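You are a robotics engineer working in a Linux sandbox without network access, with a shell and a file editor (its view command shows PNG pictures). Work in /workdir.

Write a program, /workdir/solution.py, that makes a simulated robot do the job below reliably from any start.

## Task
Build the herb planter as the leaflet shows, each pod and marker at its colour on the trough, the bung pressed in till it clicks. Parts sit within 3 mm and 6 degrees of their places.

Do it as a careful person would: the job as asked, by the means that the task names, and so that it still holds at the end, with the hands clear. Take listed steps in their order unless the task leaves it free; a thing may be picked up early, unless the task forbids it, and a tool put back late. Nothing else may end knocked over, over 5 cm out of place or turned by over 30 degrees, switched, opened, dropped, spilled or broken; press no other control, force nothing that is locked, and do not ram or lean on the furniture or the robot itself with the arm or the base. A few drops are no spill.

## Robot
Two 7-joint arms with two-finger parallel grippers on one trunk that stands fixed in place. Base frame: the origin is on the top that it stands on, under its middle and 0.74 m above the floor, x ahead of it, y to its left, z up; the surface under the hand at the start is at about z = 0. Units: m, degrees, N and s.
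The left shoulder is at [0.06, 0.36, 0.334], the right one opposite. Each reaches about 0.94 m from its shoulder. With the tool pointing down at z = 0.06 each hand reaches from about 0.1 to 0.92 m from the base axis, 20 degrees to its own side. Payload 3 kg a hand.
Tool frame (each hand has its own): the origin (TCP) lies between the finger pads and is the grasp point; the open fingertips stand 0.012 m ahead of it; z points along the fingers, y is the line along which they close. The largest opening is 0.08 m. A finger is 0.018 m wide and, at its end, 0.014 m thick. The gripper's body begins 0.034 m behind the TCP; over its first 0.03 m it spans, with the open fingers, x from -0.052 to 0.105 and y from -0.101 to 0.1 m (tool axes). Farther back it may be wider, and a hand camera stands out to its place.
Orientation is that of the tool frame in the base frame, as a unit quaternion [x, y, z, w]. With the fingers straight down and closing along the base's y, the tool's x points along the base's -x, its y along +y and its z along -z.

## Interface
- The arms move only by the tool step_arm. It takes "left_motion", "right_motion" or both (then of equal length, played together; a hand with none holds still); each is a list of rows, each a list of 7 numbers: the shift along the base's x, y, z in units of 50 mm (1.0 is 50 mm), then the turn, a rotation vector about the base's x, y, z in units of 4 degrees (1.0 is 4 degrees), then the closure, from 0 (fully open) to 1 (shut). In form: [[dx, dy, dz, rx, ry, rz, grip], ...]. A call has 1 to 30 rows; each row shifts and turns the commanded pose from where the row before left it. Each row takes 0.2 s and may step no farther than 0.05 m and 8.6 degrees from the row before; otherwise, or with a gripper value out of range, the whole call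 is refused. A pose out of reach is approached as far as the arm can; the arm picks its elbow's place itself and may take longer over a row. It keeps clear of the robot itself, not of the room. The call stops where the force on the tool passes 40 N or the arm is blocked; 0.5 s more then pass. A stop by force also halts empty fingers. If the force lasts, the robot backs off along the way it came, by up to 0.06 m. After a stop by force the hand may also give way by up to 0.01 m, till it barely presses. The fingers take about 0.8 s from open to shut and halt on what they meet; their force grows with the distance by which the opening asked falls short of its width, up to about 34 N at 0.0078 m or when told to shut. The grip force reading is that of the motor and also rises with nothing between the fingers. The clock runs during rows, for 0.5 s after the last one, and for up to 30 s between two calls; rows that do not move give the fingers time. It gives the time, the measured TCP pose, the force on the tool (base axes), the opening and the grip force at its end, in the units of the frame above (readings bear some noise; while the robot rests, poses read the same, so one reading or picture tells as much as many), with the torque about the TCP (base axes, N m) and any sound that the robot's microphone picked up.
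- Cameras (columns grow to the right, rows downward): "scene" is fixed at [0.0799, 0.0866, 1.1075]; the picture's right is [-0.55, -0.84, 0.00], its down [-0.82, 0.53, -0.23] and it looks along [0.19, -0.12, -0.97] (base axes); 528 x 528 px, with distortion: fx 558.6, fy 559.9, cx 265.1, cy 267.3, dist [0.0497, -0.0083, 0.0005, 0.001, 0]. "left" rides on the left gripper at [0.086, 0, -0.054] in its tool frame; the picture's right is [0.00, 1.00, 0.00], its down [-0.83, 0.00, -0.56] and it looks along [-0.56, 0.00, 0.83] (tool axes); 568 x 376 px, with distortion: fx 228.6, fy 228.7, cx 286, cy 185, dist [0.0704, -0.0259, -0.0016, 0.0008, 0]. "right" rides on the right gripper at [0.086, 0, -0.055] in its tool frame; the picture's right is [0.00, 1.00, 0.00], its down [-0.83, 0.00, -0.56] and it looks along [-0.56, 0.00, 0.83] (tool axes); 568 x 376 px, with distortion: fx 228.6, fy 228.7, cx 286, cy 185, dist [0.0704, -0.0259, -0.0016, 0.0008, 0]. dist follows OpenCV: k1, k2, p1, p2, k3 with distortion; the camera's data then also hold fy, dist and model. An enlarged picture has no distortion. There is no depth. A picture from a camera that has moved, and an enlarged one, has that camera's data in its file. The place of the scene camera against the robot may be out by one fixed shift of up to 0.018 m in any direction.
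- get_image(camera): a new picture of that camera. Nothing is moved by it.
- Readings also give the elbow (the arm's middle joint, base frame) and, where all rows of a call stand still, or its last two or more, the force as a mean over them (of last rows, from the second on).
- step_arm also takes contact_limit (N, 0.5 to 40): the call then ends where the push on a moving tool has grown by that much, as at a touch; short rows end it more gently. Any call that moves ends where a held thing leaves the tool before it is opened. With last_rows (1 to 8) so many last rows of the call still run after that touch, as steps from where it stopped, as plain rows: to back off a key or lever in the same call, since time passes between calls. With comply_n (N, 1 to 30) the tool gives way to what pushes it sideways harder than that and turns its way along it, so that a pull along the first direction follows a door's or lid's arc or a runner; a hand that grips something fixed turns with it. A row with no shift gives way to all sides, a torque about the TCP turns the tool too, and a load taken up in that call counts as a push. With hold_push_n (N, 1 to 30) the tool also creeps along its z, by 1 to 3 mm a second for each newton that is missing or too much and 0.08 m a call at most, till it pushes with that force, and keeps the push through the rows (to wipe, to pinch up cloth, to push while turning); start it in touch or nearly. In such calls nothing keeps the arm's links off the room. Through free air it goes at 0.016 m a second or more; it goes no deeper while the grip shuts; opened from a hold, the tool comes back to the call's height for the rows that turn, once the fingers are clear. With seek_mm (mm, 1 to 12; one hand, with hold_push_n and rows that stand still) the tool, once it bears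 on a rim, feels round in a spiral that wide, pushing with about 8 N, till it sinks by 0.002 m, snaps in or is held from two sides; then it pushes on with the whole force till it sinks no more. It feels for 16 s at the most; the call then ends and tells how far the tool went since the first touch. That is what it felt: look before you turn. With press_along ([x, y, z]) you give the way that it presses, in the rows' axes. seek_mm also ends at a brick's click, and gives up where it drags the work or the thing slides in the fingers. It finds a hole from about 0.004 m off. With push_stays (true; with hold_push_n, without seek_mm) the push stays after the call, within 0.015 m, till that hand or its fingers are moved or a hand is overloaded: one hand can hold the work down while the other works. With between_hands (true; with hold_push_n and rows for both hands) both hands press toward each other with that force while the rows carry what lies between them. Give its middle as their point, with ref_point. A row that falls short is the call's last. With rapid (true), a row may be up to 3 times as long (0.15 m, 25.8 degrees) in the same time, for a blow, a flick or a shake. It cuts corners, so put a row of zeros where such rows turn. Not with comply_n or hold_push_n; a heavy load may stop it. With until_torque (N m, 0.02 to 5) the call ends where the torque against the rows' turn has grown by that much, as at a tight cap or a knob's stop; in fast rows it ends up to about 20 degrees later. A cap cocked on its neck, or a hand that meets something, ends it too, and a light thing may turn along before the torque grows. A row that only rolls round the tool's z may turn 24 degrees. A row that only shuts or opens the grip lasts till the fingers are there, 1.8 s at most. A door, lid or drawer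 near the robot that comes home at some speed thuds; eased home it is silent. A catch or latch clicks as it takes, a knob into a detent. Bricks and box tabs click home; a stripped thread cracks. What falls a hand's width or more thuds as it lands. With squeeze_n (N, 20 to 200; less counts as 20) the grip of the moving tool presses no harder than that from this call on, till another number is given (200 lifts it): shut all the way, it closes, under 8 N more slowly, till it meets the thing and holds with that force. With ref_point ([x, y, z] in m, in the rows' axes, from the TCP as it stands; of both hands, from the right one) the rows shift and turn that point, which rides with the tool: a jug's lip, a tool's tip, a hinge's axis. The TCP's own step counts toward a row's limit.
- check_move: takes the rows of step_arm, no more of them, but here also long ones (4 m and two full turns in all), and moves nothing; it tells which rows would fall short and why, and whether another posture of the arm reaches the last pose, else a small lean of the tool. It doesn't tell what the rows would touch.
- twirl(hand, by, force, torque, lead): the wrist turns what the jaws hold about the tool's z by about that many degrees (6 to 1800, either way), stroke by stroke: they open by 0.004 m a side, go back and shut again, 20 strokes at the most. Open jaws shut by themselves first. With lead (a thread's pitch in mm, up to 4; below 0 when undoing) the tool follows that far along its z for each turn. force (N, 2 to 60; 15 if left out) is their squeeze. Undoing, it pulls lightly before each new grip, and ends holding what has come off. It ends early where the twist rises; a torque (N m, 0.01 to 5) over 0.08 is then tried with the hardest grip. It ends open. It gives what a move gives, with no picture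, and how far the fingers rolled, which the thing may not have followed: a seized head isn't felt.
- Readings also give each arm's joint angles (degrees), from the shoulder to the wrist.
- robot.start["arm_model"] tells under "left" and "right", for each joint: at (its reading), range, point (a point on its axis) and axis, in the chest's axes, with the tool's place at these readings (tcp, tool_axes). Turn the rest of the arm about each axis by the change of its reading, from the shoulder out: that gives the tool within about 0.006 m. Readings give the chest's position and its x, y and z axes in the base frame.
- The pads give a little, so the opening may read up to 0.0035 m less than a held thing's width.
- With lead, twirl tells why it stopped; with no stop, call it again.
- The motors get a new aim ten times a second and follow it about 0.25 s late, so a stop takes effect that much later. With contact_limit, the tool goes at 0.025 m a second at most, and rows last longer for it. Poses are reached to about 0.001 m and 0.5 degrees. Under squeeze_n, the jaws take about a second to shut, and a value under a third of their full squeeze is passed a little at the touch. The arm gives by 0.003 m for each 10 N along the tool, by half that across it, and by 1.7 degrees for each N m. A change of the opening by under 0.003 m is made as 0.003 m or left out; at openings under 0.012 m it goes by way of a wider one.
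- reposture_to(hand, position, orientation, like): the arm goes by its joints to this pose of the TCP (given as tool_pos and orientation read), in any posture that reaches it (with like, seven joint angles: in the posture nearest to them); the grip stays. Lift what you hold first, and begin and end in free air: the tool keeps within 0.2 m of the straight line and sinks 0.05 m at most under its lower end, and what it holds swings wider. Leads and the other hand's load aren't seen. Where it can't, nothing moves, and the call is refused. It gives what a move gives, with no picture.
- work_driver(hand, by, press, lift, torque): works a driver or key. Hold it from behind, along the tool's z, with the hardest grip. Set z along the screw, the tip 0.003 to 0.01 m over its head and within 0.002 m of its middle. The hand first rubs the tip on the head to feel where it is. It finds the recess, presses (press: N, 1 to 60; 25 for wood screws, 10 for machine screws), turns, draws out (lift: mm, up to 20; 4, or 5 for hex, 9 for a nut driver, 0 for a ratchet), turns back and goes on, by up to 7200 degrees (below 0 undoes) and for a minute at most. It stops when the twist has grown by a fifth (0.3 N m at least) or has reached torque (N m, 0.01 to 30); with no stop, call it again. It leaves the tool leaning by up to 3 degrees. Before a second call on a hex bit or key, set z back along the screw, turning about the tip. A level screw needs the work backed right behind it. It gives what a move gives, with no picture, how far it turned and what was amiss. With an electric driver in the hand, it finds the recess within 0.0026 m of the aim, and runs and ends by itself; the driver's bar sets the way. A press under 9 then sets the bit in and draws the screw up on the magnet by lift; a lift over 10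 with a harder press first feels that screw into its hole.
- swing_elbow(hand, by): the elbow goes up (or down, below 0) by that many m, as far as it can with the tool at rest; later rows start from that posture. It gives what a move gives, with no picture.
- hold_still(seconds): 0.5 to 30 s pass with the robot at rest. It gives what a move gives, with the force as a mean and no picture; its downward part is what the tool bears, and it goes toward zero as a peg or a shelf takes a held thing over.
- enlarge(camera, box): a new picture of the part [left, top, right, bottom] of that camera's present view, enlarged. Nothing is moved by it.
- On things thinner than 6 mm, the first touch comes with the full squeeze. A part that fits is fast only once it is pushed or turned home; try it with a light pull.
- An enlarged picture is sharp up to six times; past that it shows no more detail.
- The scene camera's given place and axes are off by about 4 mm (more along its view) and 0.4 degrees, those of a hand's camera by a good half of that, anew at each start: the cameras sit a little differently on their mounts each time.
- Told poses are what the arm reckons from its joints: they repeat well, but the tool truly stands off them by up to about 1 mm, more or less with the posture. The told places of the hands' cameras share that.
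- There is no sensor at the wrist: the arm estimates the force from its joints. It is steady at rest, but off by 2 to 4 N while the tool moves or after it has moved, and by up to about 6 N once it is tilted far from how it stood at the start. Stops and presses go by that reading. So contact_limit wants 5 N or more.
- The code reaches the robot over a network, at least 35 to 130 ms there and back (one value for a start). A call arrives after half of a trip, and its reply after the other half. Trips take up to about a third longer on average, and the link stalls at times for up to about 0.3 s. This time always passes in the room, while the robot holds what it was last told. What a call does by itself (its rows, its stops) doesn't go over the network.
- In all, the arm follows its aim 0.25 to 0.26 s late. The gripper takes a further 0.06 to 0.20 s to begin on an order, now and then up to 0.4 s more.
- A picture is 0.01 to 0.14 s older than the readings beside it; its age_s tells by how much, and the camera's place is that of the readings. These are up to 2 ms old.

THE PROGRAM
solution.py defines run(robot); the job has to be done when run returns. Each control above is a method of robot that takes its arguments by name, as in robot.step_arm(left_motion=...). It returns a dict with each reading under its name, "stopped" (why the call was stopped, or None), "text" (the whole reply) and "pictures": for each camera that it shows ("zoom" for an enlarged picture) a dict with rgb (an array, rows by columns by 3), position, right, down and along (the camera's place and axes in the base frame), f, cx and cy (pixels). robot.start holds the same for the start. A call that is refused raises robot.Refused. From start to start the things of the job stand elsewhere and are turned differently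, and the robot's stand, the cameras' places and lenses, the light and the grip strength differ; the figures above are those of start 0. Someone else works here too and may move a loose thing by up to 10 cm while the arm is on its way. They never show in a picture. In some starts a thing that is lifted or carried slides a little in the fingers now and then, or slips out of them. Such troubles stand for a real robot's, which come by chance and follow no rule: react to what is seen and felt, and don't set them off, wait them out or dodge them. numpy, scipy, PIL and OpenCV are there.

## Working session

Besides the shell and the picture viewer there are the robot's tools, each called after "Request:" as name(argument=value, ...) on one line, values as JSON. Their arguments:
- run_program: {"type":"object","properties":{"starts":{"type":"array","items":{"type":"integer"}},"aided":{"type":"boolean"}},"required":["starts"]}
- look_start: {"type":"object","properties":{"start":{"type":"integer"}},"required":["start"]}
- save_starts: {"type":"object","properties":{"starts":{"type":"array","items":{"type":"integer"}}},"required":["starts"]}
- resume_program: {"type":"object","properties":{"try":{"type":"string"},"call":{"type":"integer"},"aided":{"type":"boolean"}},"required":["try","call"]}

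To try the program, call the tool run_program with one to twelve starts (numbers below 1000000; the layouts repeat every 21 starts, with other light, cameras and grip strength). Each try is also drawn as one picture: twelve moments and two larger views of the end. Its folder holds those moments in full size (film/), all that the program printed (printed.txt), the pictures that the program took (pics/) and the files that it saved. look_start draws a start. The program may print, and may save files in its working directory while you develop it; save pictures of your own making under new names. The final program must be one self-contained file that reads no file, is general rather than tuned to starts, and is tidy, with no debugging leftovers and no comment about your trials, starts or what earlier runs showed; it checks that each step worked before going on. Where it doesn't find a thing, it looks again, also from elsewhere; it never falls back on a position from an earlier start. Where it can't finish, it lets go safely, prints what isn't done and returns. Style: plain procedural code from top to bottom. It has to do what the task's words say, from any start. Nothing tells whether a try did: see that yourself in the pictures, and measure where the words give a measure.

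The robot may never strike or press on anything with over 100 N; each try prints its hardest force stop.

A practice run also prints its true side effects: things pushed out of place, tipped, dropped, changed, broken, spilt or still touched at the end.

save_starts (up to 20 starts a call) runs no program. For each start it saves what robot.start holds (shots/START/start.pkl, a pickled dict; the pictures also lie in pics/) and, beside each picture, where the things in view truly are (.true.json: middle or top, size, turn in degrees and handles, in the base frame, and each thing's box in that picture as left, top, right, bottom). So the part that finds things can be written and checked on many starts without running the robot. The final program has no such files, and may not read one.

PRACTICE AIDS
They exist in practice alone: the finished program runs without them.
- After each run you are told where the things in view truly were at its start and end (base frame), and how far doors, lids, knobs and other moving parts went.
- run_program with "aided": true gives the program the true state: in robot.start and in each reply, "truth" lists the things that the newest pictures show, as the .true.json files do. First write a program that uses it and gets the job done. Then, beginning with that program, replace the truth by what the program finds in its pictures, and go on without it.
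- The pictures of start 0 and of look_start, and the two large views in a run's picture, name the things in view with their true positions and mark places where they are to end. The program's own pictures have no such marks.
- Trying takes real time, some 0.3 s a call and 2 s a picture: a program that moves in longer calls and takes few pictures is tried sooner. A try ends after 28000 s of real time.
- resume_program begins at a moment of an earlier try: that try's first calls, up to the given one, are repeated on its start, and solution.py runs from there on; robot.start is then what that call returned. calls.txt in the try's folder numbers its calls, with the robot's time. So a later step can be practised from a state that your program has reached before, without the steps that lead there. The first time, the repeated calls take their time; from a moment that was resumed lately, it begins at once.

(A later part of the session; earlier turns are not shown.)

View /workdir/dev/v.png

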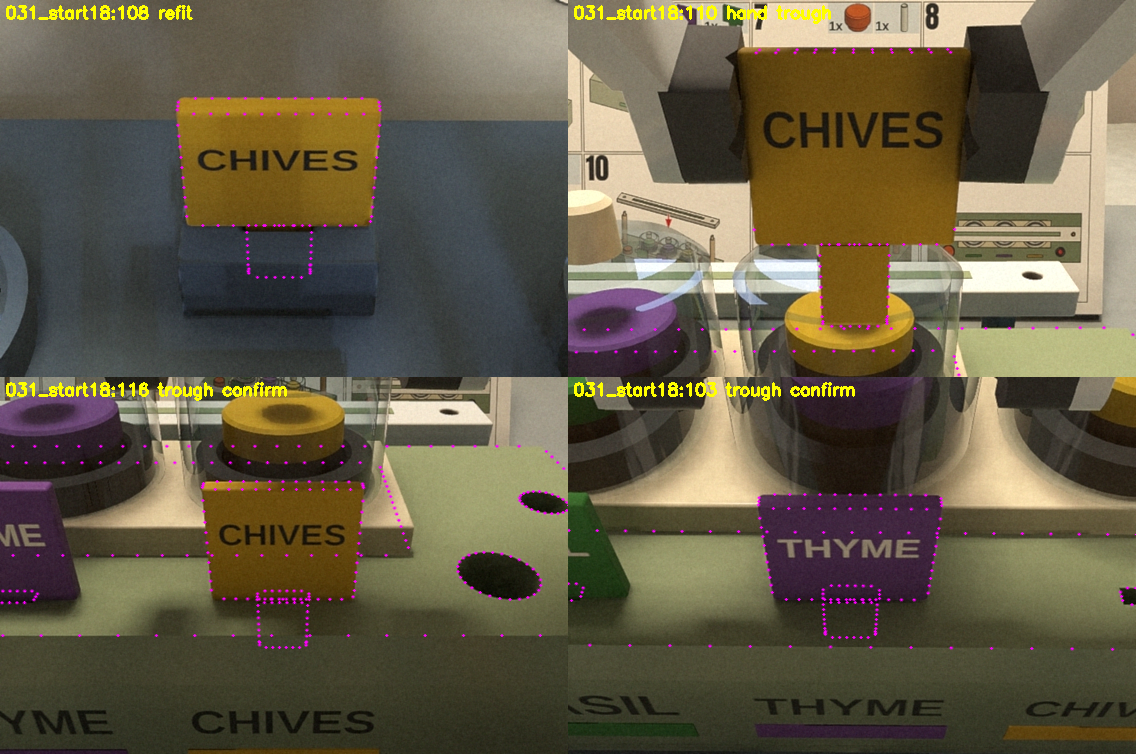

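Request:
run_program(starts=[21,22,24,25,27,29,30,32,33,35,38,41])

```text
start 21: the program ran to its end; ended at 995 s after 539 calls; force stops 0; side effects: none; picture: runs/032_start21/film.png
truly, at the start (base frame, m): herb planter trough middle [0.348, -0.083, 0.041], turned -87.0 degrees; pot plate middle [0.204, -0.101, 0.018], turned 79.0 degrees; pot basket middle [0.291, -0.34, 0.038], turned -77.0 degrees; seedling dome middle [0.258, -0.475, 0.037], turned 178.0 degrees; basil pod middle [0.319, 0.141, 0.042], turned -87.0 degrees; basil marker middle [0.28, 0.204, 0.034], turned -87.0 degrees; pot basket middle [0.221, -0.336, 0.038], turned 93.0 degrees; seedling dome middle [0.358, -0.452, 0.037], turned -9.0 degrees; thyme pod middle [0.46, 0.18, 0.042], turned -155.0 degrees; thyme marker middle [0.335, 0.207, 0.034], turned -87.0 degrees; pot basket middle [0.37, -0.299, 0.038], turned 141.0 degrees; seedling dome middle [0.489, -0.418, 0.037], turned -102.0 degrees; chives pod middle [0.254, 0.062, 0.042], turned -102.0 degrees; chives marker middle [0.225, 0.201, 0.034], turned -87.0 degrees; gauge tube middle [0.237, 0.267, 0.052], turned -87.0 degrees; level float middle [0.302, 0.27, 0.06], turned -87.0 degrees
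truly, at the end (base frame, m): herb planter trough middle [0.348, -0.083, 0.041], turned -87.0 degrees; pot plate middle [0.356, -0.083, 0.074], turned 93.0 degrees; pot basket middle [0.355, -0.083, 0.063], turned -95.0 degrees; seedling dome middle [0.359, -0.148, 0.108], turned -83.0 degrees; basil pod middle [0.352, -0.016, 0.071], turned -65.0 degrees; basil marker middle [0.305, -0.019, 0.079], turned -87.0 degrees; pot basket middle [0.359, -0.149, 0.063], turned 138.0 degrees; seedling dome middle [0.355, -0.082, 0.108], turned 63.0 degrees; thyme pod middle [0.354, -0.083, 0.071], turned -179.0 degrees; thyme marker middle [0.309, -0.085, 0.079], turned -87.0 degrees; pot basket middle [0.352, -0.017, 0.063], turned 131.0 degrees; seedling dome middle [0.353, -0.017, 0.108], turned -53.0 degrees; chives pod middle [0.36, -0.149, 0.071], turned -126.0 degrees; chives marker middle [0.312, -0.151, 0.079], turned -87.0 degrees; gauge tube middle [0.324, -0.206, 0.06], turned -14.0 degrees; level float middle [0.325, -0.205, 0.068], turned -90.0 degrees
The planter is built.

start 22: the program ran to its end; ended at 998 s after 528 calls; force stops 1, the hardest at 40 N; side effects: none; picture: runs/032_start22/film.png
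truly, at the start (base frame, m): herb planter trough middle [0.364, -0.108, 0.041], turned -88.0 degrees; pot plate middle [0.25, -0.112, 0.018], turned -88.0 degrees; pot basket middle [0.278, -0.346, 0.038], turned -88.0 degrees; seedling dome middle [0.242, -0.441, 0.037], turned 42.0 degrees; basil pod middle [0.368, 0.099, 0.042], turned -30.0 degrees; basil marker middle [0.301, 0.18, 0.034], turned -88.0 degrees; pot basket middle [0.458, -0.417, 0.038], turned -15.0 degrees; seedling dome middle [0.378, -0.509, 0.034], turned 9.0 degrees; thyme pod middle [0.473, 0.15, 0.042], turned -86.0 degrees; thyme marker middle [0.356, 0.182, 0.034], turned -88.0 degrees; pot basket middle [0.45, -0.322, 0.038], turned -15.0 degrees; seedling dome middle [0.47, -0.507, 0.034], turned 17.0 degrees; chives pod middle [0.228, 0.051, 0.042], turned 66.0 degrees; chives marker middle [0.246, 0.178, 0.034], turned -88.0 degrees; gauge tube middle [0.259, 0.244, 0.052], turned -88.0 degrees; level float middle [0.324, 0.246, 0.06], turned -88.0 degrees
truly, at the end (base frame, m): herb planter trough middle [0.364, -0.108, 0.041], turned -88.0 degrees; pot plate middle [0.372, -0.108, 0.074], turned -88.0 degrees; pot basket middle [0.375, -0.174, 0.063], turned -68.0 degrees; seedling dome middle [0.375, -0.174, 0.108], turned 112.0 degrees; basil pod middle [0.371, -0.042, 0.071], turned -52.0 degrees; basil marker middle [0.322, -0.043, 0.079], turned -88.0 degrees; pot basket middle [0.37, -0.042, 0.063], turned -8.0 degrees; seedling dome middle [0.372, -0.108, 0.108], turned 61.0 degrees; thyme pod middle [0.373, -0.108, 0.071], turned -111.0 degrees; thyme marker middle [0.325, -0.109, 0.079], turned -88.0 degrees; pot basket middle [0.372, -0.108, 0.063], turned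 -9.0 degrees; seedling dome middle [0.371, -0.041, 0.108], turned 135.0 degrees; chives pod middle [0.375, -0.174, 0.071], turned 53.0 degrees; chives marker middle [0.327, -0.175, 0.079], turned -88.0 degrees; gauge tube middle [0.338, -0.23, 0.06], turned 101.0 degrees; level float middle [0.338, -0.23, 0.068], turned 54.0 degrees
The planter is built.

start 24: the program ran to its end; ended at 1029 s after 535 calls; force stops 0; side effects: none; picture: runs/032_start24/film.png
truly, at the start (base frame, m): herb planter trough middle [0.362, 0.001, 0.041], turned -89.0 degrees; pot plate middle [0.248, -0.002, 0.018], turned -89.0 degrees; pot basket middle [0.248, -0.241, 0.038], turned 85.0 degrees; seedling dome middle [0.24, -0.349, 0.037], turned -83.0 degrees; basil pod middle [0.338, 0.225, 0.042], turned -89.0 degrees; basil marker middle [0.302, 0.289, 0.034], turned -89.0 degrees; pot basket middle [0.351, -0.21, 0.038], turned -97.0 degrees; seedling dome middle [0.369, -0.329, 0.037], turned -89.0 degrees; thyme pod middle [0.482, 0.238, 0.042], turned -60.0 degrees; thyme marker middle [0.357, 0.291, 0.034], turned -89.0 degrees; pot basket middle [0.438, -0.254, 0.038], turned 8.0 degrees; seedling dome middle [0.521, -0.366, 0.034], turned -23.0 degrees; chives pod middle [0.213, 0.228, 0.042], turned -39.0 degrees; chives marker middle [0.247, 0.288, 0.034], turned -89.0 degrees; gauge tube middle [0.26, 0.354, 0.052], turned -89.0 degrees; level float middle [0.325, 0.355, 0.06], turned -89.0 degrees
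truly, at the end (base frame, m): herb planter trough middle [0.362, 0.001, 0.041], turned -89.0 degrees; pot plate middle [0.37, 0.001, 0.074], turned -89.0 degrees; pot basket middle [0.371, -0.065, 0.063], turned 88.0 degrees; seedling dome middle [0.371, -0.065, 0.108], turned -27.0 degrees; basil pod middle [0.368, 0.067, 0.071], turned -91.0 degrees; basil marker middle [0.321, 0.066, 0.079], turned -89.0 degrees; pot basket middle [0.37, 0.0, 0.063], turned -67.0 degrees; seedling dome middle [0.37, 0.0, 0.108], turned -92.0 degrees; thyme pod middle [0.371, 0.001, 0.071], turned -131.0 degrees; thyme marker middle [0.323, 0.0, 0.079], turned -88.0 degrees; pot basket middle [0.368, 0.067, 0.063], turned 73.0 degrees; seedling dome middle [0.368, 0.066, 0.108], turned 65.0 degrees; chives pod middle [0.372, -0.064, 0.071], turned -101.0 degrees; chives marker middle [0.324, -0.066, 0.079], turned -88.0 degrees; gauge tube middle [0.334, -0.121, 0.06], turned -9.0 degrees; level float middle [0.334, -0.121, 0.068], turned 111.0 degrees
The planter is built.

start 25: the program ran to its end; ended at 1195 s after 580 calls; force stops 0; side effects: none; picture: runs/032_start25/film.png
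truly, at the start (base frame, m): herb planter trough middle [0.308, -0.08, 0.041], turned -90.0 degrees; pot plate middle [0.194, -0.08, 0.018], turned -90.0 degrees; pot basket middle [0.22, -0.325, 0.038], turned -173.0 degrees; seedling dome middle [0.161, -0.44, 0.037], turned 2.0 degrees; basil pod middle [0.29, 0.145, 0.042], turned -90.0 degrees; basil marker middle [0.255, 0.21, 0.034], turned -90.0 degrees; pot basket middle [0.307, -0.315, 0.038], turned -90.0 degrees; seedling dome middle [0.269, -0.481, 0.034], turned -12.0 degrees; thyme pod middle [0.441, 0.188, 0.042], turned 0.0 degrees; thyme marker middle [0.31, 0.21, 0.034], turned -90.0 degrees; pot basket middle [0.383, -0.302, 0.038], turned -65.0 degrees; seedling dome middle [0.446, -0.415, 0.037], turned 79.0 degrees; chives pod middle [0.197, 0.086, 0.042], turned 35.0 degrees; chives marker middle [0.2, 0.21, 0.034], turned -90.0 degrees; gauge tube middle [0.215, 0.275, 0.052], turned -90.0 degrees; level float middle [0.28, 0.275, 0.06], turned -90.0 degrees
truly, at the end (base frame, m): herb planter trough middle [0.308, -0.079, 0.041], turned -90.0 degrees; pot plate middle [0.316, -0.08, 0.074], turned -90.0 degrees; pot basket middle [0.316, -0.146, 0.063], turned -125.0 degrees; seedling dome middle [0.316, -0.146, 0.108], turned 46.0 degrees; basil pod middle [0.316, -0.013, 0.071], turned -90.0 degrees; basil marker middle [0.269, -0.013, 0.079], turned -90.0 degrees; pot basket middle [0.316, -0.079, 0.063], turned -51.0 degrees; seedling dome middle [0.316, -0.079, 0.108], turned 106.0 degrees; thyme pod middle [0.315, -0.079, 0.071], turned -37.0 degrees; thyme marker middle [0.269, -0.079, 0.079], turned -90.0 degrees; pot basket middle [0.316, -0.013, 0.063], turned -39.0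 degrees; seedling dome middle [0.316, -0.012, 0.108], turned 143.0 degrees; chives pod middle [0.316, -0.146, 0.071], turned -44.0 degrees; chives marker middle [0.269, -0.145, 0.079], turned -90.0 degrees; gauge tube middle [0.278, -0.2, 0.06], turned -38.0 degrees; level float middle [0.279, -0.2, 0.068], turned -97.0 degrees
The planter is built.

start 27: the program ran to its end; ended at 1160 s after 559 calls; force stops 0; side effects: none; picture: runs/032_start27/film.png
truly, at the start (base frame, m): herb planter trough middle [0.289, -0.176, 0.041], turned -87.0 degrees; pot plate middle [0.157, -0.114, 0.018], turned -88.0 degrees; pot basket middle [0.186, -0.359, 0.038], turned 76.0 degrees; basil pod middle [0.26, 0.048, 0.042], turned -87.0 degrees; basil marker middle [0.222, 0.111, 0.034], turned -87.0 degrees; seedling dome middle [0.305, -0.505, 0.037], turned -87.0 degrees; thyme pod middle [0.405, 0.064, 0.042], turned -14.0 degrees; thyme marker middle [0.277, 0.114, 0.034], turned -87.0 degrees; pot basket middle [0.439, -0.386, 0.038], turned -69.0 degrees; seedling dome middle [0.413, -0.538, 0.037], turned -24.0 degrees; chives pod middle [0.185, 0.044, 0.042], turned -87.0 degrees; chives marker middle [0.167, 0.109, 0.034], turned -87.0 degrees; gauge tube middle [0.179, 0.174, 0.052], turned -87.0 degrees; level float middle [0.244, 0.178, 0.06], turned -87.0 degrees; lamp post middle [0.347, 0.118, 0.095], turned -87.0 degrees; lamp post middle [0.343, 0.183, 0.095], turned -87.0 degrees
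truly, at the end (base frame, m): herb planter trough middle [0.289, -0.176, 0.041], turned -87.0 degrees; pot plate middle [0.297, -0.176, 0.074], turned -87.0 degrees; pot basket middle [0.301, -0.242, 0.063], turned 155.0 degrees; seedling dome middle [0.296, -0.175, 0.108], turned -104.0 degrees; basil pod middle [0.294, -0.109, 0.071], turned -101.0 degrees; basil marker middle [0.247, -0.111, 0.079], turned 93.0 degrees; pot basket middle [0.297, -0.175, 0.063], turned -69.0 degrees; seedling dome middle [0.301, -0.241, 0.108], turned -39.0 degrees; thyme pod middle [0.297, -0.175, 0.071], turned -102.0 degrees; thyme marker middle [0.251, -0.177, 0.079], turned -87.0 degrees; pot basket middle [0.295, -0.11, 0.063], turned -11.0 degrees; seedling dome middle [0.295, -0.109, 0.108], turned -29.0 degrees; chives pod middle [0.301, -0.241, 0.071], turned -69.0 degrees; chives marker middle [0.254, -0.244, 0.079], turned -87.0 degrees; gauge tube middle [0.265, -0.298, 0.06], turned 94.0 degrees; level float middle [0.265, -0.298, 0.068], turned 122.0 degrees
The planter is built.

start 29: the program ran to its end; ended at 1023 s after 531 calls; force stops 0; side effects: none; picture: runs/032_start29/film.png
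truly, at the start (base frame, m): herb planter trough middle [0.354, -0.04, 0.041], turned -87.0 degrees; pot plate middle [0.24, -0.046, 0.018], turned -87.0 degrees; pot basket middle [0.263, -0.272, 0.038], turned -34.0 degrees; seedling dome middle [0.227, -0.433, 0.033], turned 88.0 degrees; basil pod middle [0.288, 0.164, 0.042], turned -133.0 degrees; basil marker middle [0.285, 0.247, 0.034], turned -87.0 degrees; pot basket middle [0.376, -0.298, 0.038], turned 88.0 degrees; seedling dome middle [0.371, -0.408, 0.037], turned -134.0 degrees; thyme pod middle [0.473, 0.17, 0.042], turned 17.0 degrees; thyme marker middle [0.34, 0.25, 0.034], turned -87.0 degrees; pot basket middle [0.457, -0.27, 0.038], turned -87.0 degrees; seedling dome middle [0.495, -0.399, 0.037], turned -59.0 degrees; chives pod middle [0.226, 0.124, 0.042], turned 90.0 degrees; chives marker middle [0.23, 0.244, 0.034], turned -87.0 degrees; gauge tube middle [0.241, 0.309, 0.052], turned -87.0 degrees; level float middle [0.306, 0.313, 0.06], turned -87.0 degrees
truly, at the end (base frame, m): herb planter trough middle [0.355, -0.036, 0.041], turned -87.0 degrees; pot plate middle [0.363, -0.036, 0.074], turned -87.0 degrees; pot basket middle [0.366, -0.102, 0.063], turned -8.0 degrees; seedling dome middle [0.366, -0.102, 0.108], turned 95.0 degrees; basil pod middle [0.36, 0.03, 0.071], turned -142.0 degrees; basil marker middle [0.313, 0.028, 0.079], turned -87.0 degrees; pot basket middle [0.363, -0.036, 0.063], turned 177.0 degrees; seedling dome middle [0.364, -0.036, 0.108], turned -32.0 degrees; thyme pod middle [0.364, -0.036, 0.071], turned 2.0 degrees; thyme marker middle [0.316, -0.038, 0.079], turned -87.0 degrees; pot basket middle [0.36, 0.03, 0.063], turned -49.0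 degrees; seedling dome middle [0.36, 0.031, 0.108], turned 51.0 degrees; chives pod middle [0.367, -0.101, 0.071], turned 30.0 degrees; chives marker middle [0.319, -0.104, 0.079], turned -88.0 degrees; gauge tube middle [0.331, -0.159, 0.06], turned -26.0 degrees; level float middle [0.331, -0.159, 0.068], turned 105.0 degrees
The planter is built.

start 30: the program ran to its end; ended at 2637 s after 1541 calls; force stops 4, the hardest at 42 N; side effects: none; picture: runs/032_start30/film.png
truly, at the start (base frame, m): herb planter trough middle [0.362, -0.175, 0.041], turned -89.0 degrees; pot plate middle [0.248, -0.177, 0.018], turned -89.0 degrees; pot basket middle [0.181, -0.42, 0.022], turned -41.0 degrees; seedling dome middle [0.284, -0.525, 0.037], turned -95.0 degrees; basil pod middle [0.341, 0.05, 0.042], turned -89.0 degrees; basil marker middle [0.305, 0.114, 0.034], turned -89.0 degrees; pot basket middle [0.351, -0.409, 0.038], turned -129.0 degrees; seedling dome middle [0.366, -0.547, 0.037], turned -8.0 degrees; thyme pod middle [0.469, 0.028, 0.042], turned 80.0 degrees; thyme marker middle [0.36, 0.115, 0.034], turned -89.0 degrees; pot basket middle [0.456, -0.409, 0.038], turned -89.0 degrees; seedling dome middle [0.515, -0.523, 0.037], turned 16.0 degrees; chives pod middle [0.17, -0.035, 0.016], turned -92.0 degrees; chives marker middle [0.25, 0.114, 0.034], turned -89.0 degrees; gauge tube middle [0.265, 0.179, 0.052], turned -89.0 degrees; level float middle [0.33, 0.18, 0.06], turned -89.0 degrees
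truly, at the end (base frame, m): herb planter trough middle [0.371, -0.086, 0.064], turned -145.0 degrees; pot plate middle [0.372, -0.096, 0.096], turned -145.0 degrees; pot basket middle [0.319, -0.132, 0.075], turned -137.0 degrees; seedling dome middle [0.313, -0.137, 0.12], turned -87.0 degrees; basil pod middle [0.426, -0.06, 0.103], turned -147.0 degrees; basil marker middle [0.398, -0.02, 0.112], turned -145.0 degrees; pot basket middle [0.373, -0.096, 0.085], turned -137.0 degrees; seedling dome middle [0.367, -0.1, 0.13], turned -1.0 degrees; thyme pod middle [0.372, -0.097, 0.093], turned 36.0 degrees; thyme marker middle [0.344, -0.057, 0.102], turned -145.0 degrees; pot basket middle [0.427, -0.058, 0.095], turned -128.0 degrees; seedling dome middle [0.523, 0.143, 0.029], turned 93.0 degrees; chives pod middle [0.317, -0.133, 0.083], turned -46.0 degrees; chives marker middle [0.291, -0.095, 0.092], turned -145.0 degrees; gauge tube middle [0.265, 0.179, 0.052], turned -89.0 degrees; level float middle [0.33, 0.18, 0.06], turned -89.0 degrees
Not done: bung, tube, float, post, post, bar.

start 32: the program ran to its end; ended at 975 s after 495 calls; force stops 0; side effects: none; picture: runs/032_start32/film.png
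truly, at the start (base frame, m): herb planter trough middle [0.352, -0.138, 0.041], turned -88.0 degrees; pot plate middle [0.238, -0.142, 0.018], turned -88.0 degrees; pot basket middle [0.195, -0.36, 0.032], turned 68.0 degrees; seedling dome middle [0.236, -0.485, 0.037], turned -44.0 degrees; basil pod middle [0.326, 0.086, 0.042], turned -88.0 degrees; basil marker middle [0.289, 0.15, 0.034], turned -88.0 degrees; pot basket middle [0.36, -0.373, 0.038], turned -88.0 degrees; seedling dome middle [0.328, -0.45, 0.037], turned 167.0 degrees; thyme pod middle [0.487, 0.135, 0.042], turned -33.0 degrees; pot basket middle [0.448, -0.349, 0.038], turned 30.0 degrees; seedling dome middle [0.491, -0.464, 0.037], turned -177.0 degrees; chives pod middle [0.239, 0.047, 0.042], turned 84.0 degrees; chives marker middle [0.234, 0.148, 0.034], turned -88.0 degrees; gauge tube middle [0.247, 0.214, 0.052], turned -88.0 degrees; level float middle [0.312, 0.216, 0.06], turned -88.0 degrees; lamp post middle [0.414, 0.155, 0.095], turned -88.0 degrees
truly, at the end (base frame, m): herb planter trough middle [0.352, -0.138, 0.041], turned -88.0 degrees; pot plate middle [0.361, -0.138, 0.074], turned -88.0 degrees; pot basket middle [0.363, -0.204, 0.063], turned 143.0 degrees; seedling dome middle [0.363, -0.204, 0.108], turned 29.0 degrees; basil pod middle [0.357, -0.072, 0.071], turned -82.0 degrees; basil marker middle [0.311, -0.073, 0.079], turned -88.0 degrees; pot basket middle [0.361, -0.138, 0.063], turned -52.0 degrees; seedling dome middle [0.361, -0.138, 0.108], turned -128.0 degrees; thyme pod middle [0.36, -0.138, 0.071], turned -101.0 degrees; thyme marker middle [0.314, -0.139, 0.079], turned -88.0 degrees; pot basket middle [0.358, -0.072, 0.063], turned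 92.0 degrees; seedling dome middle [0.358, -0.071, 0.108], turned -85.0 degrees; chives pod middle [0.363, -0.203, 0.071], turned 63.0 degrees; chives marker middle [0.316, -0.205, 0.079], turned -88.0 degrees; gauge tube middle [0.326, -0.26, 0.06], turned 31.0 degrees; level float middle [0.326, -0.26, 0.068], turned -43.0 degrees
The planter is built.

start 33: the program ran to its end; ended at 1101 s after 553 calls; force stops 0; side effects: none; picture: runs/032_start33/film.png
truly, at the start (base frame, m): herb planter trough middle [0.309, -0.137, 0.041], turned -90.0 degrees; pot plate middle [0.154, -0.081, 0.017], turned -111.0 degrees; pot basket middle [0.216, -0.372, 0.038], turned -90.0 degrees; seedling dome middle [0.173, -0.495, 0.037], turned -143.0 degrees; basil pod middle [0.258, 0.097, 0.042], turned 166.0 degrees; basil marker middle [0.257, 0.153, 0.034], turned -90.0 degrees; pot basket middle [0.308, -0.372, 0.038], turned -90.0 degrees; seedling dome middle [0.293, -0.51, 0.037], turned -44.0 degrees; thyme pod middle [0.417, 0.093, 0.042], turned 3.0 degrees; thyme marker middle [0.312, 0.153, 0.034], turned -90.0 degrees; pot basket middle [0.422, -0.348, 0.038], turned 10.0 degrees; seedling dome middle [0.443, -0.544, 0.032], turned -10.0 degrees; chives pod middle [0.112, 0.122, 0.016], turned 89.0 degrees; chives marker middle [0.202, 0.153, 0.034], turned -90.0 degrees; gauge tube middle [0.217, 0.218, 0.052], turned -90.0 degrees; level float middle [0.282, 0.218, 0.06], turned -90.0 degrees
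truly, at the end (base frame, m): herb planter trough middle [0.31, -0.137, 0.041], turned -90.0 degrees; pot plate middle [0.317, -0.137, 0.074], turned -90.0 degrees; pot basket middle [0.317, -0.204, 0.063], turned -38.0 degrees; seedling dome middle [0.317, -0.204, 0.108], turned -61.0 degrees; basil pod middle [0.318, -0.071, 0.071], turned 132.0 degrees; basil marker middle [0.271, -0.071, 0.079], turned -90.0 degrees; pot basket middle [0.318, -0.138, 0.063], turned -113.0 degrees; seedling dome middle [0.318, -0.137, 0.108], turned 36.0 degrees; thyme pod middle [0.317, -0.137, 0.071], turned -48.0 degrees; thyme marker middle [0.271, -0.137, 0.079], turned -90.0 degrees; pot basket middle [0.318, -0.071, 0.063], turned 52.0 degrees; seedling dome middle [0.317, -0.07, 0.108], turned 6.0 degrees; chives pod middle [0.317, -0.203, 0.071], turned 46.0 degrees; chives marker middle [0.27, -0.203, 0.079], turned -90.0 degrees; gauge tube middle [0.279, -0.258, 0.06], turned -137.0 degrees; level float middle [0.279, -0.258, 0.068], turned -17.0 degrees
The planter is built.

start 35: the program ran to its end; ended at 26 s after 15 calls; force stops 0; side effects: none; picture: runs/032_start35/film.png
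truly, at the start (base frame, m): herb planter trough middle [0.364, -0.124, 0.041], turned -89.0 degrees; pot plate middle [0.224, -0.118, 0.018], turned 70.0 degrees; pot basket middle [0.269, -0.339, 0.038], turned 84.0 degrees; seedling dome middle [0.217, -0.512, 0.032], turned -157.0 degrees; basil pod middle [0.343, 0.101, 0.042], turned -89.0 degrees; basil marker middle [0.308, 0.165, 0.034], turned -89.0 degrees; pot basket middle [0.261, -0.418, 0.038], turned -11.0 degrees; seedling dome middle [0.349, -0.46, 0.037], turned -58.0 degrees; thyme pod middle [0.418, 0.101, 0.042], turned -89.0 degrees; thyme marker middle [0.363, 0.166, 0.034], turned -89.0 degrees; pot basket middle [0.491, -0.342, 0.038], turned 175.0 degrees; seedling dome middle [0.407, -0.343, 0.037], turned -70.0 degrees; chives pod middle [0.171, 0.071, 0.017], turned 104.0 degrees; chives marker middle [0.253, 0.165, 0.034], turned -89.0 degrees; gauge tube middle [0.267, 0.23, 0.052], turned -89.0 degrees; level float middle [0.332, 0.231, 0.06], turned -89.0 degrees
truly, at the end (base frame, m): herb planter trough middle [0.364, -0.124, 0.041], turned -89.0 degrees; pot plate middle [0.224, -0.118, 0.018], turned 70.0 degrees; pot basket middle [0.269, -0.339, 0.038], turned 84.0 degrees; seedling dome middle [0.217, -0.512, 0.032], turned -157.0 degrees; basil pod middle [0.343, 0.101, 0.042], turned -89.0 degrees; basil marker middle [0.308, 0.165, 0.034], turned -89.0 degrees; pot basket middle [0.261, -0.418, 0.038], turned -11.0 degrees; seedling dome middle [0.349, -0.46, 0.037], turned -58.0 degrees; thyme pod middle [0.418, 0.101, 0.042], turned -89.0 degrees; thyme marker middle [0.363, 0.166, 0.034], turned -89.0 degrees; pot basket middle [0.491, -0.342, 0.038], turned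 175.0 degrees; seedling dome middle [0.407, -0.343, 0.037], turned -70.0 degrees; chives pod middle [0.171, 0.071, 0.017], turned 104.0 degrees; chives marker middle [0.253, 0.165, 0.034], turned -89.0 degrees; gauge tube middle [0.267, 0.23, 0.052], turned -89.0 degrees; level float middle [0.332, 0.231, 0.06], turned -89.0 degrees
Traceback (most recent call last):
  File "solution.py", line 2305, in run
    try: _run(robot)
         ~~~~^^^^^^^
  File "solution.py", line 2231, in run
    herbs = survey() or survey()
            ~~~~~~^^
  File "solution.py", line 2256, in g
    if after: after(r,c,*a,**k)
              ~~~~~^^^^^^^^^^^^
  File "solution.py", line 2270, in _survey
    print(_t(),'survey',r,_pv(now['trough']),{h:_d(np.eye(4),now['camera fix'][h]) for h in HANDS})
                          ~~~^^^^^^^^^^^^^^^
  File "solution.py", line 2248, in _pv
    def _pv(p): return np.concatenate([p[:3,3],[tilt_of(p),heading(p[:3,0])]])
                                       ~^^^^^^
TypeError: 'NoneType' object is not subscriptable
Traceback (most recent call last):
  File "solution.py", line 2305, in run
    try: _run(robot)
         ~~~~^^^^^^^
  File "solution.py", line 2231, in run
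    herbs = survey() or survey()
            ~~~~~~^^
  File "solution.py", line 2256, in g
    if after: after(r,c,*a,**k)
              ~~~~~^^^^^^^^^^^^
  File "solution.py", line 2270, in _survey
    print(_t(),'survey',r,_pv(now['trough']),{h:_d(np.eye(4),now['camera fix'][h]) for h in HANDS})
                          ~~~^^^^^^^^^^^^^^^
  File "solution.py", line 2248, in _pv
    def _pv(p): return np.concatenate([p[:3,3],[tilt_of(p),heading(p[:3,0])]])
                                       ~^^^^^^
TypeError: 'NoneType' object is not subscriptable

start 38: the program ran to its end; ended at 995 s after 506 calls; force stops 0; side effects: none; picture: runs/032_start38/film.png
truly, at the start (base frame, m): herb planter trough middle [0.358, -0.148, 0.041], turned -91.0 degrees; pot plate middle [0.244, -0.146, 0.018], turned -91.0 degrees; pot basket middle [0.259, -0.381, 0.038], turned -91.0 degrees; seedling dome middle [0.256, -0.51, 0.037], turned 43.0 degrees; basil pod middle [0.389, 0.048, 0.042], turned -10.0 degrees; basil marker middle [0.311, 0.143, 0.034], turned -91.0 degrees; pot basket middle [0.351, -0.383, 0.038], turned -91.0 degrees; seedling dome middle [0.349, -0.478, 0.037], turned -91.0 degrees; thyme pod middle [0.453, 0.069, 0.042], turned 147.0 degrees; thyme marker middle [0.366, 0.141, 0.034], turned -91.0 degrees; pot basket middle [0.443, -0.385, 0.038], turned -91.0 degrees; seedling dome middle [0.512, -0.472, 0.035], turned -25.0 degrees; chives pod middle [0.27, 0.079, 0.042], turned -91.0 degrees; chives marker middle [0.256, 0.144, 0.034], turned -91.0 degrees; gauge tube middle [0.272, 0.209, 0.052], turned -91.0 degrees; level float middle [0.337, 0.207, 0.06], turned -91.0 degrees
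truly, at the end (base frame, m): herb planter trough middle [0.358, -0.148, 0.041], turned -91.0 degrees; pot plate middle [0.365, -0.149, 0.074], turned -91.0 degrees; pot basket middle [0.363, -0.215, 0.063], turned -106.0 degrees; seedling dome middle [0.364, -0.214, 0.108], turned 84.0 degrees; basil pod middle [0.367, -0.083, 0.071], turned -18.0 degrees; basil marker middle [0.32, -0.082, 0.079], turned -91.0 degrees; pot basket middle [0.366, -0.149, 0.063], turned -43.0 degrees; seedling dome middle [0.366, -0.149, 0.108], turned -40.0 degrees; thyme pod middle [0.366, -0.149, 0.071], turned 93.0 degrees; thyme marker middle [0.319, -0.148, 0.079], turned -91.0 degrees; pot basket middle [0.367, -0.082, 0.063], turned -31.0 degrees; seedling dome middle [0.367, -0.082, 0.108], turned 66.0 degrees; chives pod middle [0.364, -0.215, 0.071], turned -133.0 degrees; chives marker middle [0.318, -0.213, 0.079], turned -91.0 degrees; gauge tube middle [0.325, -0.269, 0.06], turned 38.0 degrees; level float middle [0.325, -0.269, 0.068], turned 150.0 degrees
The planter is built.

start 41: the program ran to its end; ended at 913 s after 479 calls; force stops 0; side effects: none; picture: runs/032_start41/film.png
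truly, at the start (base frame, m): herb planter trough middle [0.36, -0.114, 0.041], turned -91.0 degrees; pot plate middle [0.203, -0.105, 0.017], turned -46.0 degrees; basil pod middle [0.344, 0.111, 0.042], turned -91.0 degrees; basil marker middle [0.31, 0.176, 0.034], turned -91.0 degrees; pot basket middle [0.37, -0.334, 0.038], turned 37.0 degrees; seedling dome middle [0.36, -0.425, 0.037], turned 91.0 degrees; thyme pod middle [0.457, 0.092, 0.042], turned 156.0 degrees; thyme marker middle [0.365, 0.175, 0.034], turned -91.0 degrees; pot basket middle [0.474, -0.365, 0.038], turned -87.0 degrees; seedling dome middle [0.458, -0.481, 0.037], turned 25.0 degrees; chives pod middle [0.245, 0.051, 0.042], turned -158.0 degrees; chives marker middle [0.255, 0.177, 0.034], turned -91.0 degrees; gauge tube middle [0.27, 0.241, 0.052], turned -91.0 degrees; level float middle [0.335, 0.241, 0.06], turned -91.0 degrees; lamp post middle [0.435, 0.175, 0.095], turned -91.0 degrees; lamp post middle [0.435, 0.24, 0.095], turned -91.0 degrees
truly, at the end (base frame, m): herb planter trough middle [0.36, -0.114, 0.041], turned -91.0 degrees; pot plate middle [0.368, -0.115, 0.074], turned -90.0 degrees; pot basket middle [0.367, -0.18, 0.063], turned -158.0 degrees; seedling dome middle [0.367, -0.18, 0.108], turned 106.0 degrees; basil pod middle [0.369, -0.048, 0.071], turned -92.0 degrees; basil marker middle [0.322, -0.048, 0.079], turned -91.0 degrees; pot basket middle [0.368, -0.114, 0.063], turned 138.0 degrees; seedling dome middle [0.368, -0.114, 0.108], turned 128.0 degrees; thyme pod middle [0.368, -0.114, 0.071], turned 150.0 degrees; thyme marker middle [0.321, -0.114, 0.079], turned -90.0 degrees; pot basket middle [0.368, -0.049, 0.063], turned -24.0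 degrees; seedling dome middle [0.368, -0.048, 0.108], turned 110.0 degrees; chives pod middle [0.367, -0.18, 0.071], turned 153.0 degrees; chives marker middle [0.32, -0.18, 0.079], turned -91.0 degrees; gauge tube middle [0.328, -0.235, 0.06], turned 40.0 degrees; level float middle [0.328, -0.236, 0.068], turned -73.0 degrees
The planter is built.
```

```bash
cd /workdir; ls; ls runs | tail -20; cat dev/sum.sh; cat dev/tail.py; wc -l src/*.py
```

```text
dev
pics
runs
shots
solution.py
src
start0
030_start20
030_start7
031_start15
031_start16
031_start18
031_start19
031_start2
031_start7
032_start21
032_start22
032_start24
032_start25
032_start27
032_start29
032_start30
032_start32
032_start33
032_start35
032_start38
032_start41
#!/bin/bash
# anomalies of runs
for d in "$@"; do f=$d/debug.txt; [ -f $f ] || f=$d/printed.txt; echo "--- $d"; grep -E "Setback|SLID|examine|STAGE|NO PLAN|search|found|regain|set down|glide|reposture|push moved|OFF|limit|left the tool|thud|Error|out of reach|LOST|Not done" $f | grep -v "push moved .* 30\.\|F .* 29\.\|F .* 30\." | cut -c1-${W:-170}; done


# ======== development logging
import pickle as _pk, time as _tm, traceback as _tb
np.set_printoptions(precision=2,suppress=True,linewidth=190)
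import builtins as _bi
_DBG=open('debug.txt','w')
def print(*a,**k):
    _bi.print(*a,file=_DBG,flush=True)
    if str(a[0]).startswith(('Not done','The planter','Traceback','The trough')): _bi.print(*a)
_LOG={'views':[],'fits':[],'events':[]}
_LOUD=[False]; _KEYS=set()
def _t(): return '[%4d %3d]'%(now['readings'].get('t',0),len(_LOG['views']))
def _pv(p): return np.concatenate([p[:3,3],[tilt_of(p),heading(p[:3,0])]])
def _d(a,b): return np.concatenate([(inverse(a)@b)[:3,3],Rotation.from_matrix((inverse(a)@b)[:3,:3]).as_rotvec(degrees=True)])
def _state(): return {k:_pk.loads(_pk.dumps(now.get(k))) for k in ('parts','mat','trough','fixtures','camera fix','colour cast','ruled out')}
def _wrap(name,before=None,after=None):
    f=globals()[name]
    def g(*a,**k):
        c=before(*a,**k) if before else None
        r=f(*a,**k)
        if after: after(r,c,*a,**k)
        return r
    globals()[name]=g
def _photo(v,c,*a):
    v['id']=len(_LOG['views']); _LOG['views'].append({k:x for k,x in v.items() if k not in('rgb','smooth')})
_wrap('photograph',after=_photo)
def _note(r,c,reply):
    s={k:v for k,v in reply.items() if k not in _KEYS and not k.startswith('stopped in')} if _KEYS and 'left_tool_pos' in reply else None
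    if not _KEYS: _KEYS.update(reply); _KEYS.update(['stopped','text','pictures','truth','stops so far']+[h+x for h in HANDS for x in ('_mean force'," joints allow a turn about the tool's z of")])
    if reply.get('stopped') or s: print(_t(),'     stopped:',str(reply.get('stopped')).replace('the force on the tool changed by as much as was asked','touch').split('; the commanded')[0][:160],s or '')
    if 'text' in reply: _LOG['events'].append((len(_LOG['views']),reply['text'],reply.get('truth')))
_wrap('note',after=_note)
def _ev(tag,part,views,**k): _LOG['fits'].append(dict(tag=tag,kind=part['kind'],pose=part['pose'],idx=[p is part for p in now['parts']].index(True),views=[v['id'] for v in views],state=_state(),**k))
def _survey(r,c):
    print(_t(),'survey',r,_pv(now['trough']),{h:_d(np.eye(4),now['camera fix'][h]) for h in HANDS})
    print('   ',' | '.join('%s %s'%(p['kind'],'LOST' if p['pose'] is None else '%.2f'%p['score']+(' t%d'%tilt_of(p['pose']) if tilt_of(p['pose'])>2 else '')) for p in now['parts'])); _LOG['world']=_state()
_wrap('survey',after=_survey)
_wrap('plan_step',before=lambda s,p:_tm.process_time(),after=lambda r,c,s,p:print(_t(),'== %s: %s cost %.0f lean %.0f yaw %.0f at %s %s (%.0fs)'%(r['part']['kind'],r['hand'],r['cost'],angle(r['tool'][:3,2],-UP),heading(r['tool'][:3,0]),_pv(r['part']['pose']).round(),'' if r['goal']['step'] else 'STAGE',_tm.process_time()-c) if r else '== NO PLAN'))
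_wrap('search',before=lambda p:print(_t(),'search',p['kind'],p['last pose'] is not None and p['last pose'][:3,3]),after=lambda r,c,p:print(_t(),'  found',r and (_pv(p['pose']),'%.2f'%p['score'])))
def _stood(r,c,views,part,score,pose):
    if _LOUD[0]: print(_t(),'   refit %.2f (was %.2f)'%(r[0],part['score']),(r[1]-part['pose'])[:3,3],'tilt %.1f free %.2f/%.1f'%(tilt_of(r[1]),score,tilt_of(pose))); _ev('refit',dict.__call__(part) if 0 else part,views,result=r)
_wrap('grounded',after=_stood)
_r0=refit
def refit(*a):
    _LOUD[0]=True
    try: return _r0(*a)
    finally: _LOUD[0]=False
_wrap('take',after=lambda r,c,plan:print(_t(),'   held %.1f'%plan['part']['width'],_d(inverse(plan['hold']['tool']),plan['part']['in hand'])))
def _lih(r,c,h,views):
    p=now['held'][h]; k=p['kind']; b=np.array([[0,0,0.],[0,0,corners_of(k)[-1,2]]]); d=carry(p['in hand'],b)-carry(c,b)
    print(_t(),'   in hand %.2f bottom %s top %s turn %s'%(_F[-7],d[0],d[1],turn_between(c,p['in hand'])),'SLID' if any(_O[-2:]) else ''); _ev('hand',p,views,prior=c,hand=h)
_wrap('look_in_hand',before=lambda h,v:now['held'][h]['in hand'],after=_lih)
_wrap('track_trough',before=lambda v,p:now['trough'],after=lambda r,c,v,p:(print(_t(),'   trough %.2f'%_S[0],_d(c,now['trough'])[[0,1,2,5]]),_ev('trough',p,v,result=(0,now['trough']),prior=c)))
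def _sink(r,c,h,b):
    p=now['held'][h]; print(_t(),'   sink left %.1f'%r,'F',reading(h,'contact_force'),'off',tool_of(h)[:2,3]-b[:2],'at',carry(inverse(now['trough']),(tool_of(h)@p['in hand'])[:3,3]) if p else '','open %.1f'%opening_of(h))
_wrap('sink',before=lambda h,b:tool_of(h),after=_sink)
def _play(r,c,h,rows,**o):
    if 'hold_push_n' in o or o.get('contact_limit',0)>20: print(_t(),'   push moved',(tool_of(h)-c)[:3,3],'F',reading(h,'contact_force'))
_wrap('play',before=lambda h,*a,**o:tool_of(h),after=_play)
_S=[0]
_F=[]; _O=[0]
_wrap('fit',after=lambda r,c,*a,**k:(_S.__setitem__(0,r[0]),_F.append(r[0])))
_wrap('outdoes',after=lambda r,c,*a:_O.append(r))
_wrap('examine',before=lambda p:(_pv(p['pose']),p['score']),after=lambda r,c,p:print(_t(),'  examine',p['kind'],c[0].round(),'%.2f'%c[1],'->',r and (_pv(p['pose']).round(),'%.2f'%p['score'])))
_wrap('seated_pose',after=lambda r,c,v,p:(print(_t(),'   confirm %.2f'%r[0],_d(p['pose'],r[1]),'' if sits_at(p['seat'],r[1]) else 'OFF'),_ev('confirm',p,v,result=r)))
_wrap('set_down',before=lambda h:print(_t(),'set down'))
_wrap('regain_trough',before=lambda h:print(_t(),'regain'),after=lambda r,c,h:print(_t(),'  trough now',_pv(now['trough'])))
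_run=run
def run(robot):
    try: _run(robot)
    except Exception: _tb.print_exc(); print(_tb.format_exc())
    finally:
        _LOG['end']=_state(); _pk.dump(_LOG,open('log.pkl','wb')); print('cpu %.0f'%_tm.process_time())

_wrap('glide',after=lambda r,c,h,t:print(_t(),'   glide',t[-1][:3,3]))
_wrap('reposture',after=lambda r,c,h,q:(not r or np.abs(q-joints_of(h)).max()>20) and print(_t(),'   reposture',r,q.round(),joints_of(h).round()))
def _save(step):
    s={k:v for k,v in now.items() if k not in('robot','lens')}; s['readings']={k:v for k,v in now['readings'].items() if k not in('pictures','truth','text')}
    s['lens']={h:dict(now['lens'][h],rgb=now['lens'][h]['rgb'].shape) for h in HANDS}
    _LOG.setdefault('saves',[]).append((step,_pk.dumps(s),dict(SEAT_HEIGHTS)))
_wrap('try_step',before=_save)
     7 src/00_head.py
   154 src/10_math.py
   126 src/20_parts.py
    97 src/25_scene.py
    81 src/30_kin.py
   133 src/32_clear.py
   169 src/40_move.py
    90 src/50_cam.py
    71 src/55_colour.py
   224 src/60_fit.py
   250 src/65_find.py
   267 src/70_plan.py
   115 src/75_survey.py
   316 src/80_handle.py
   106 src/90_run.py
  2206 total
```

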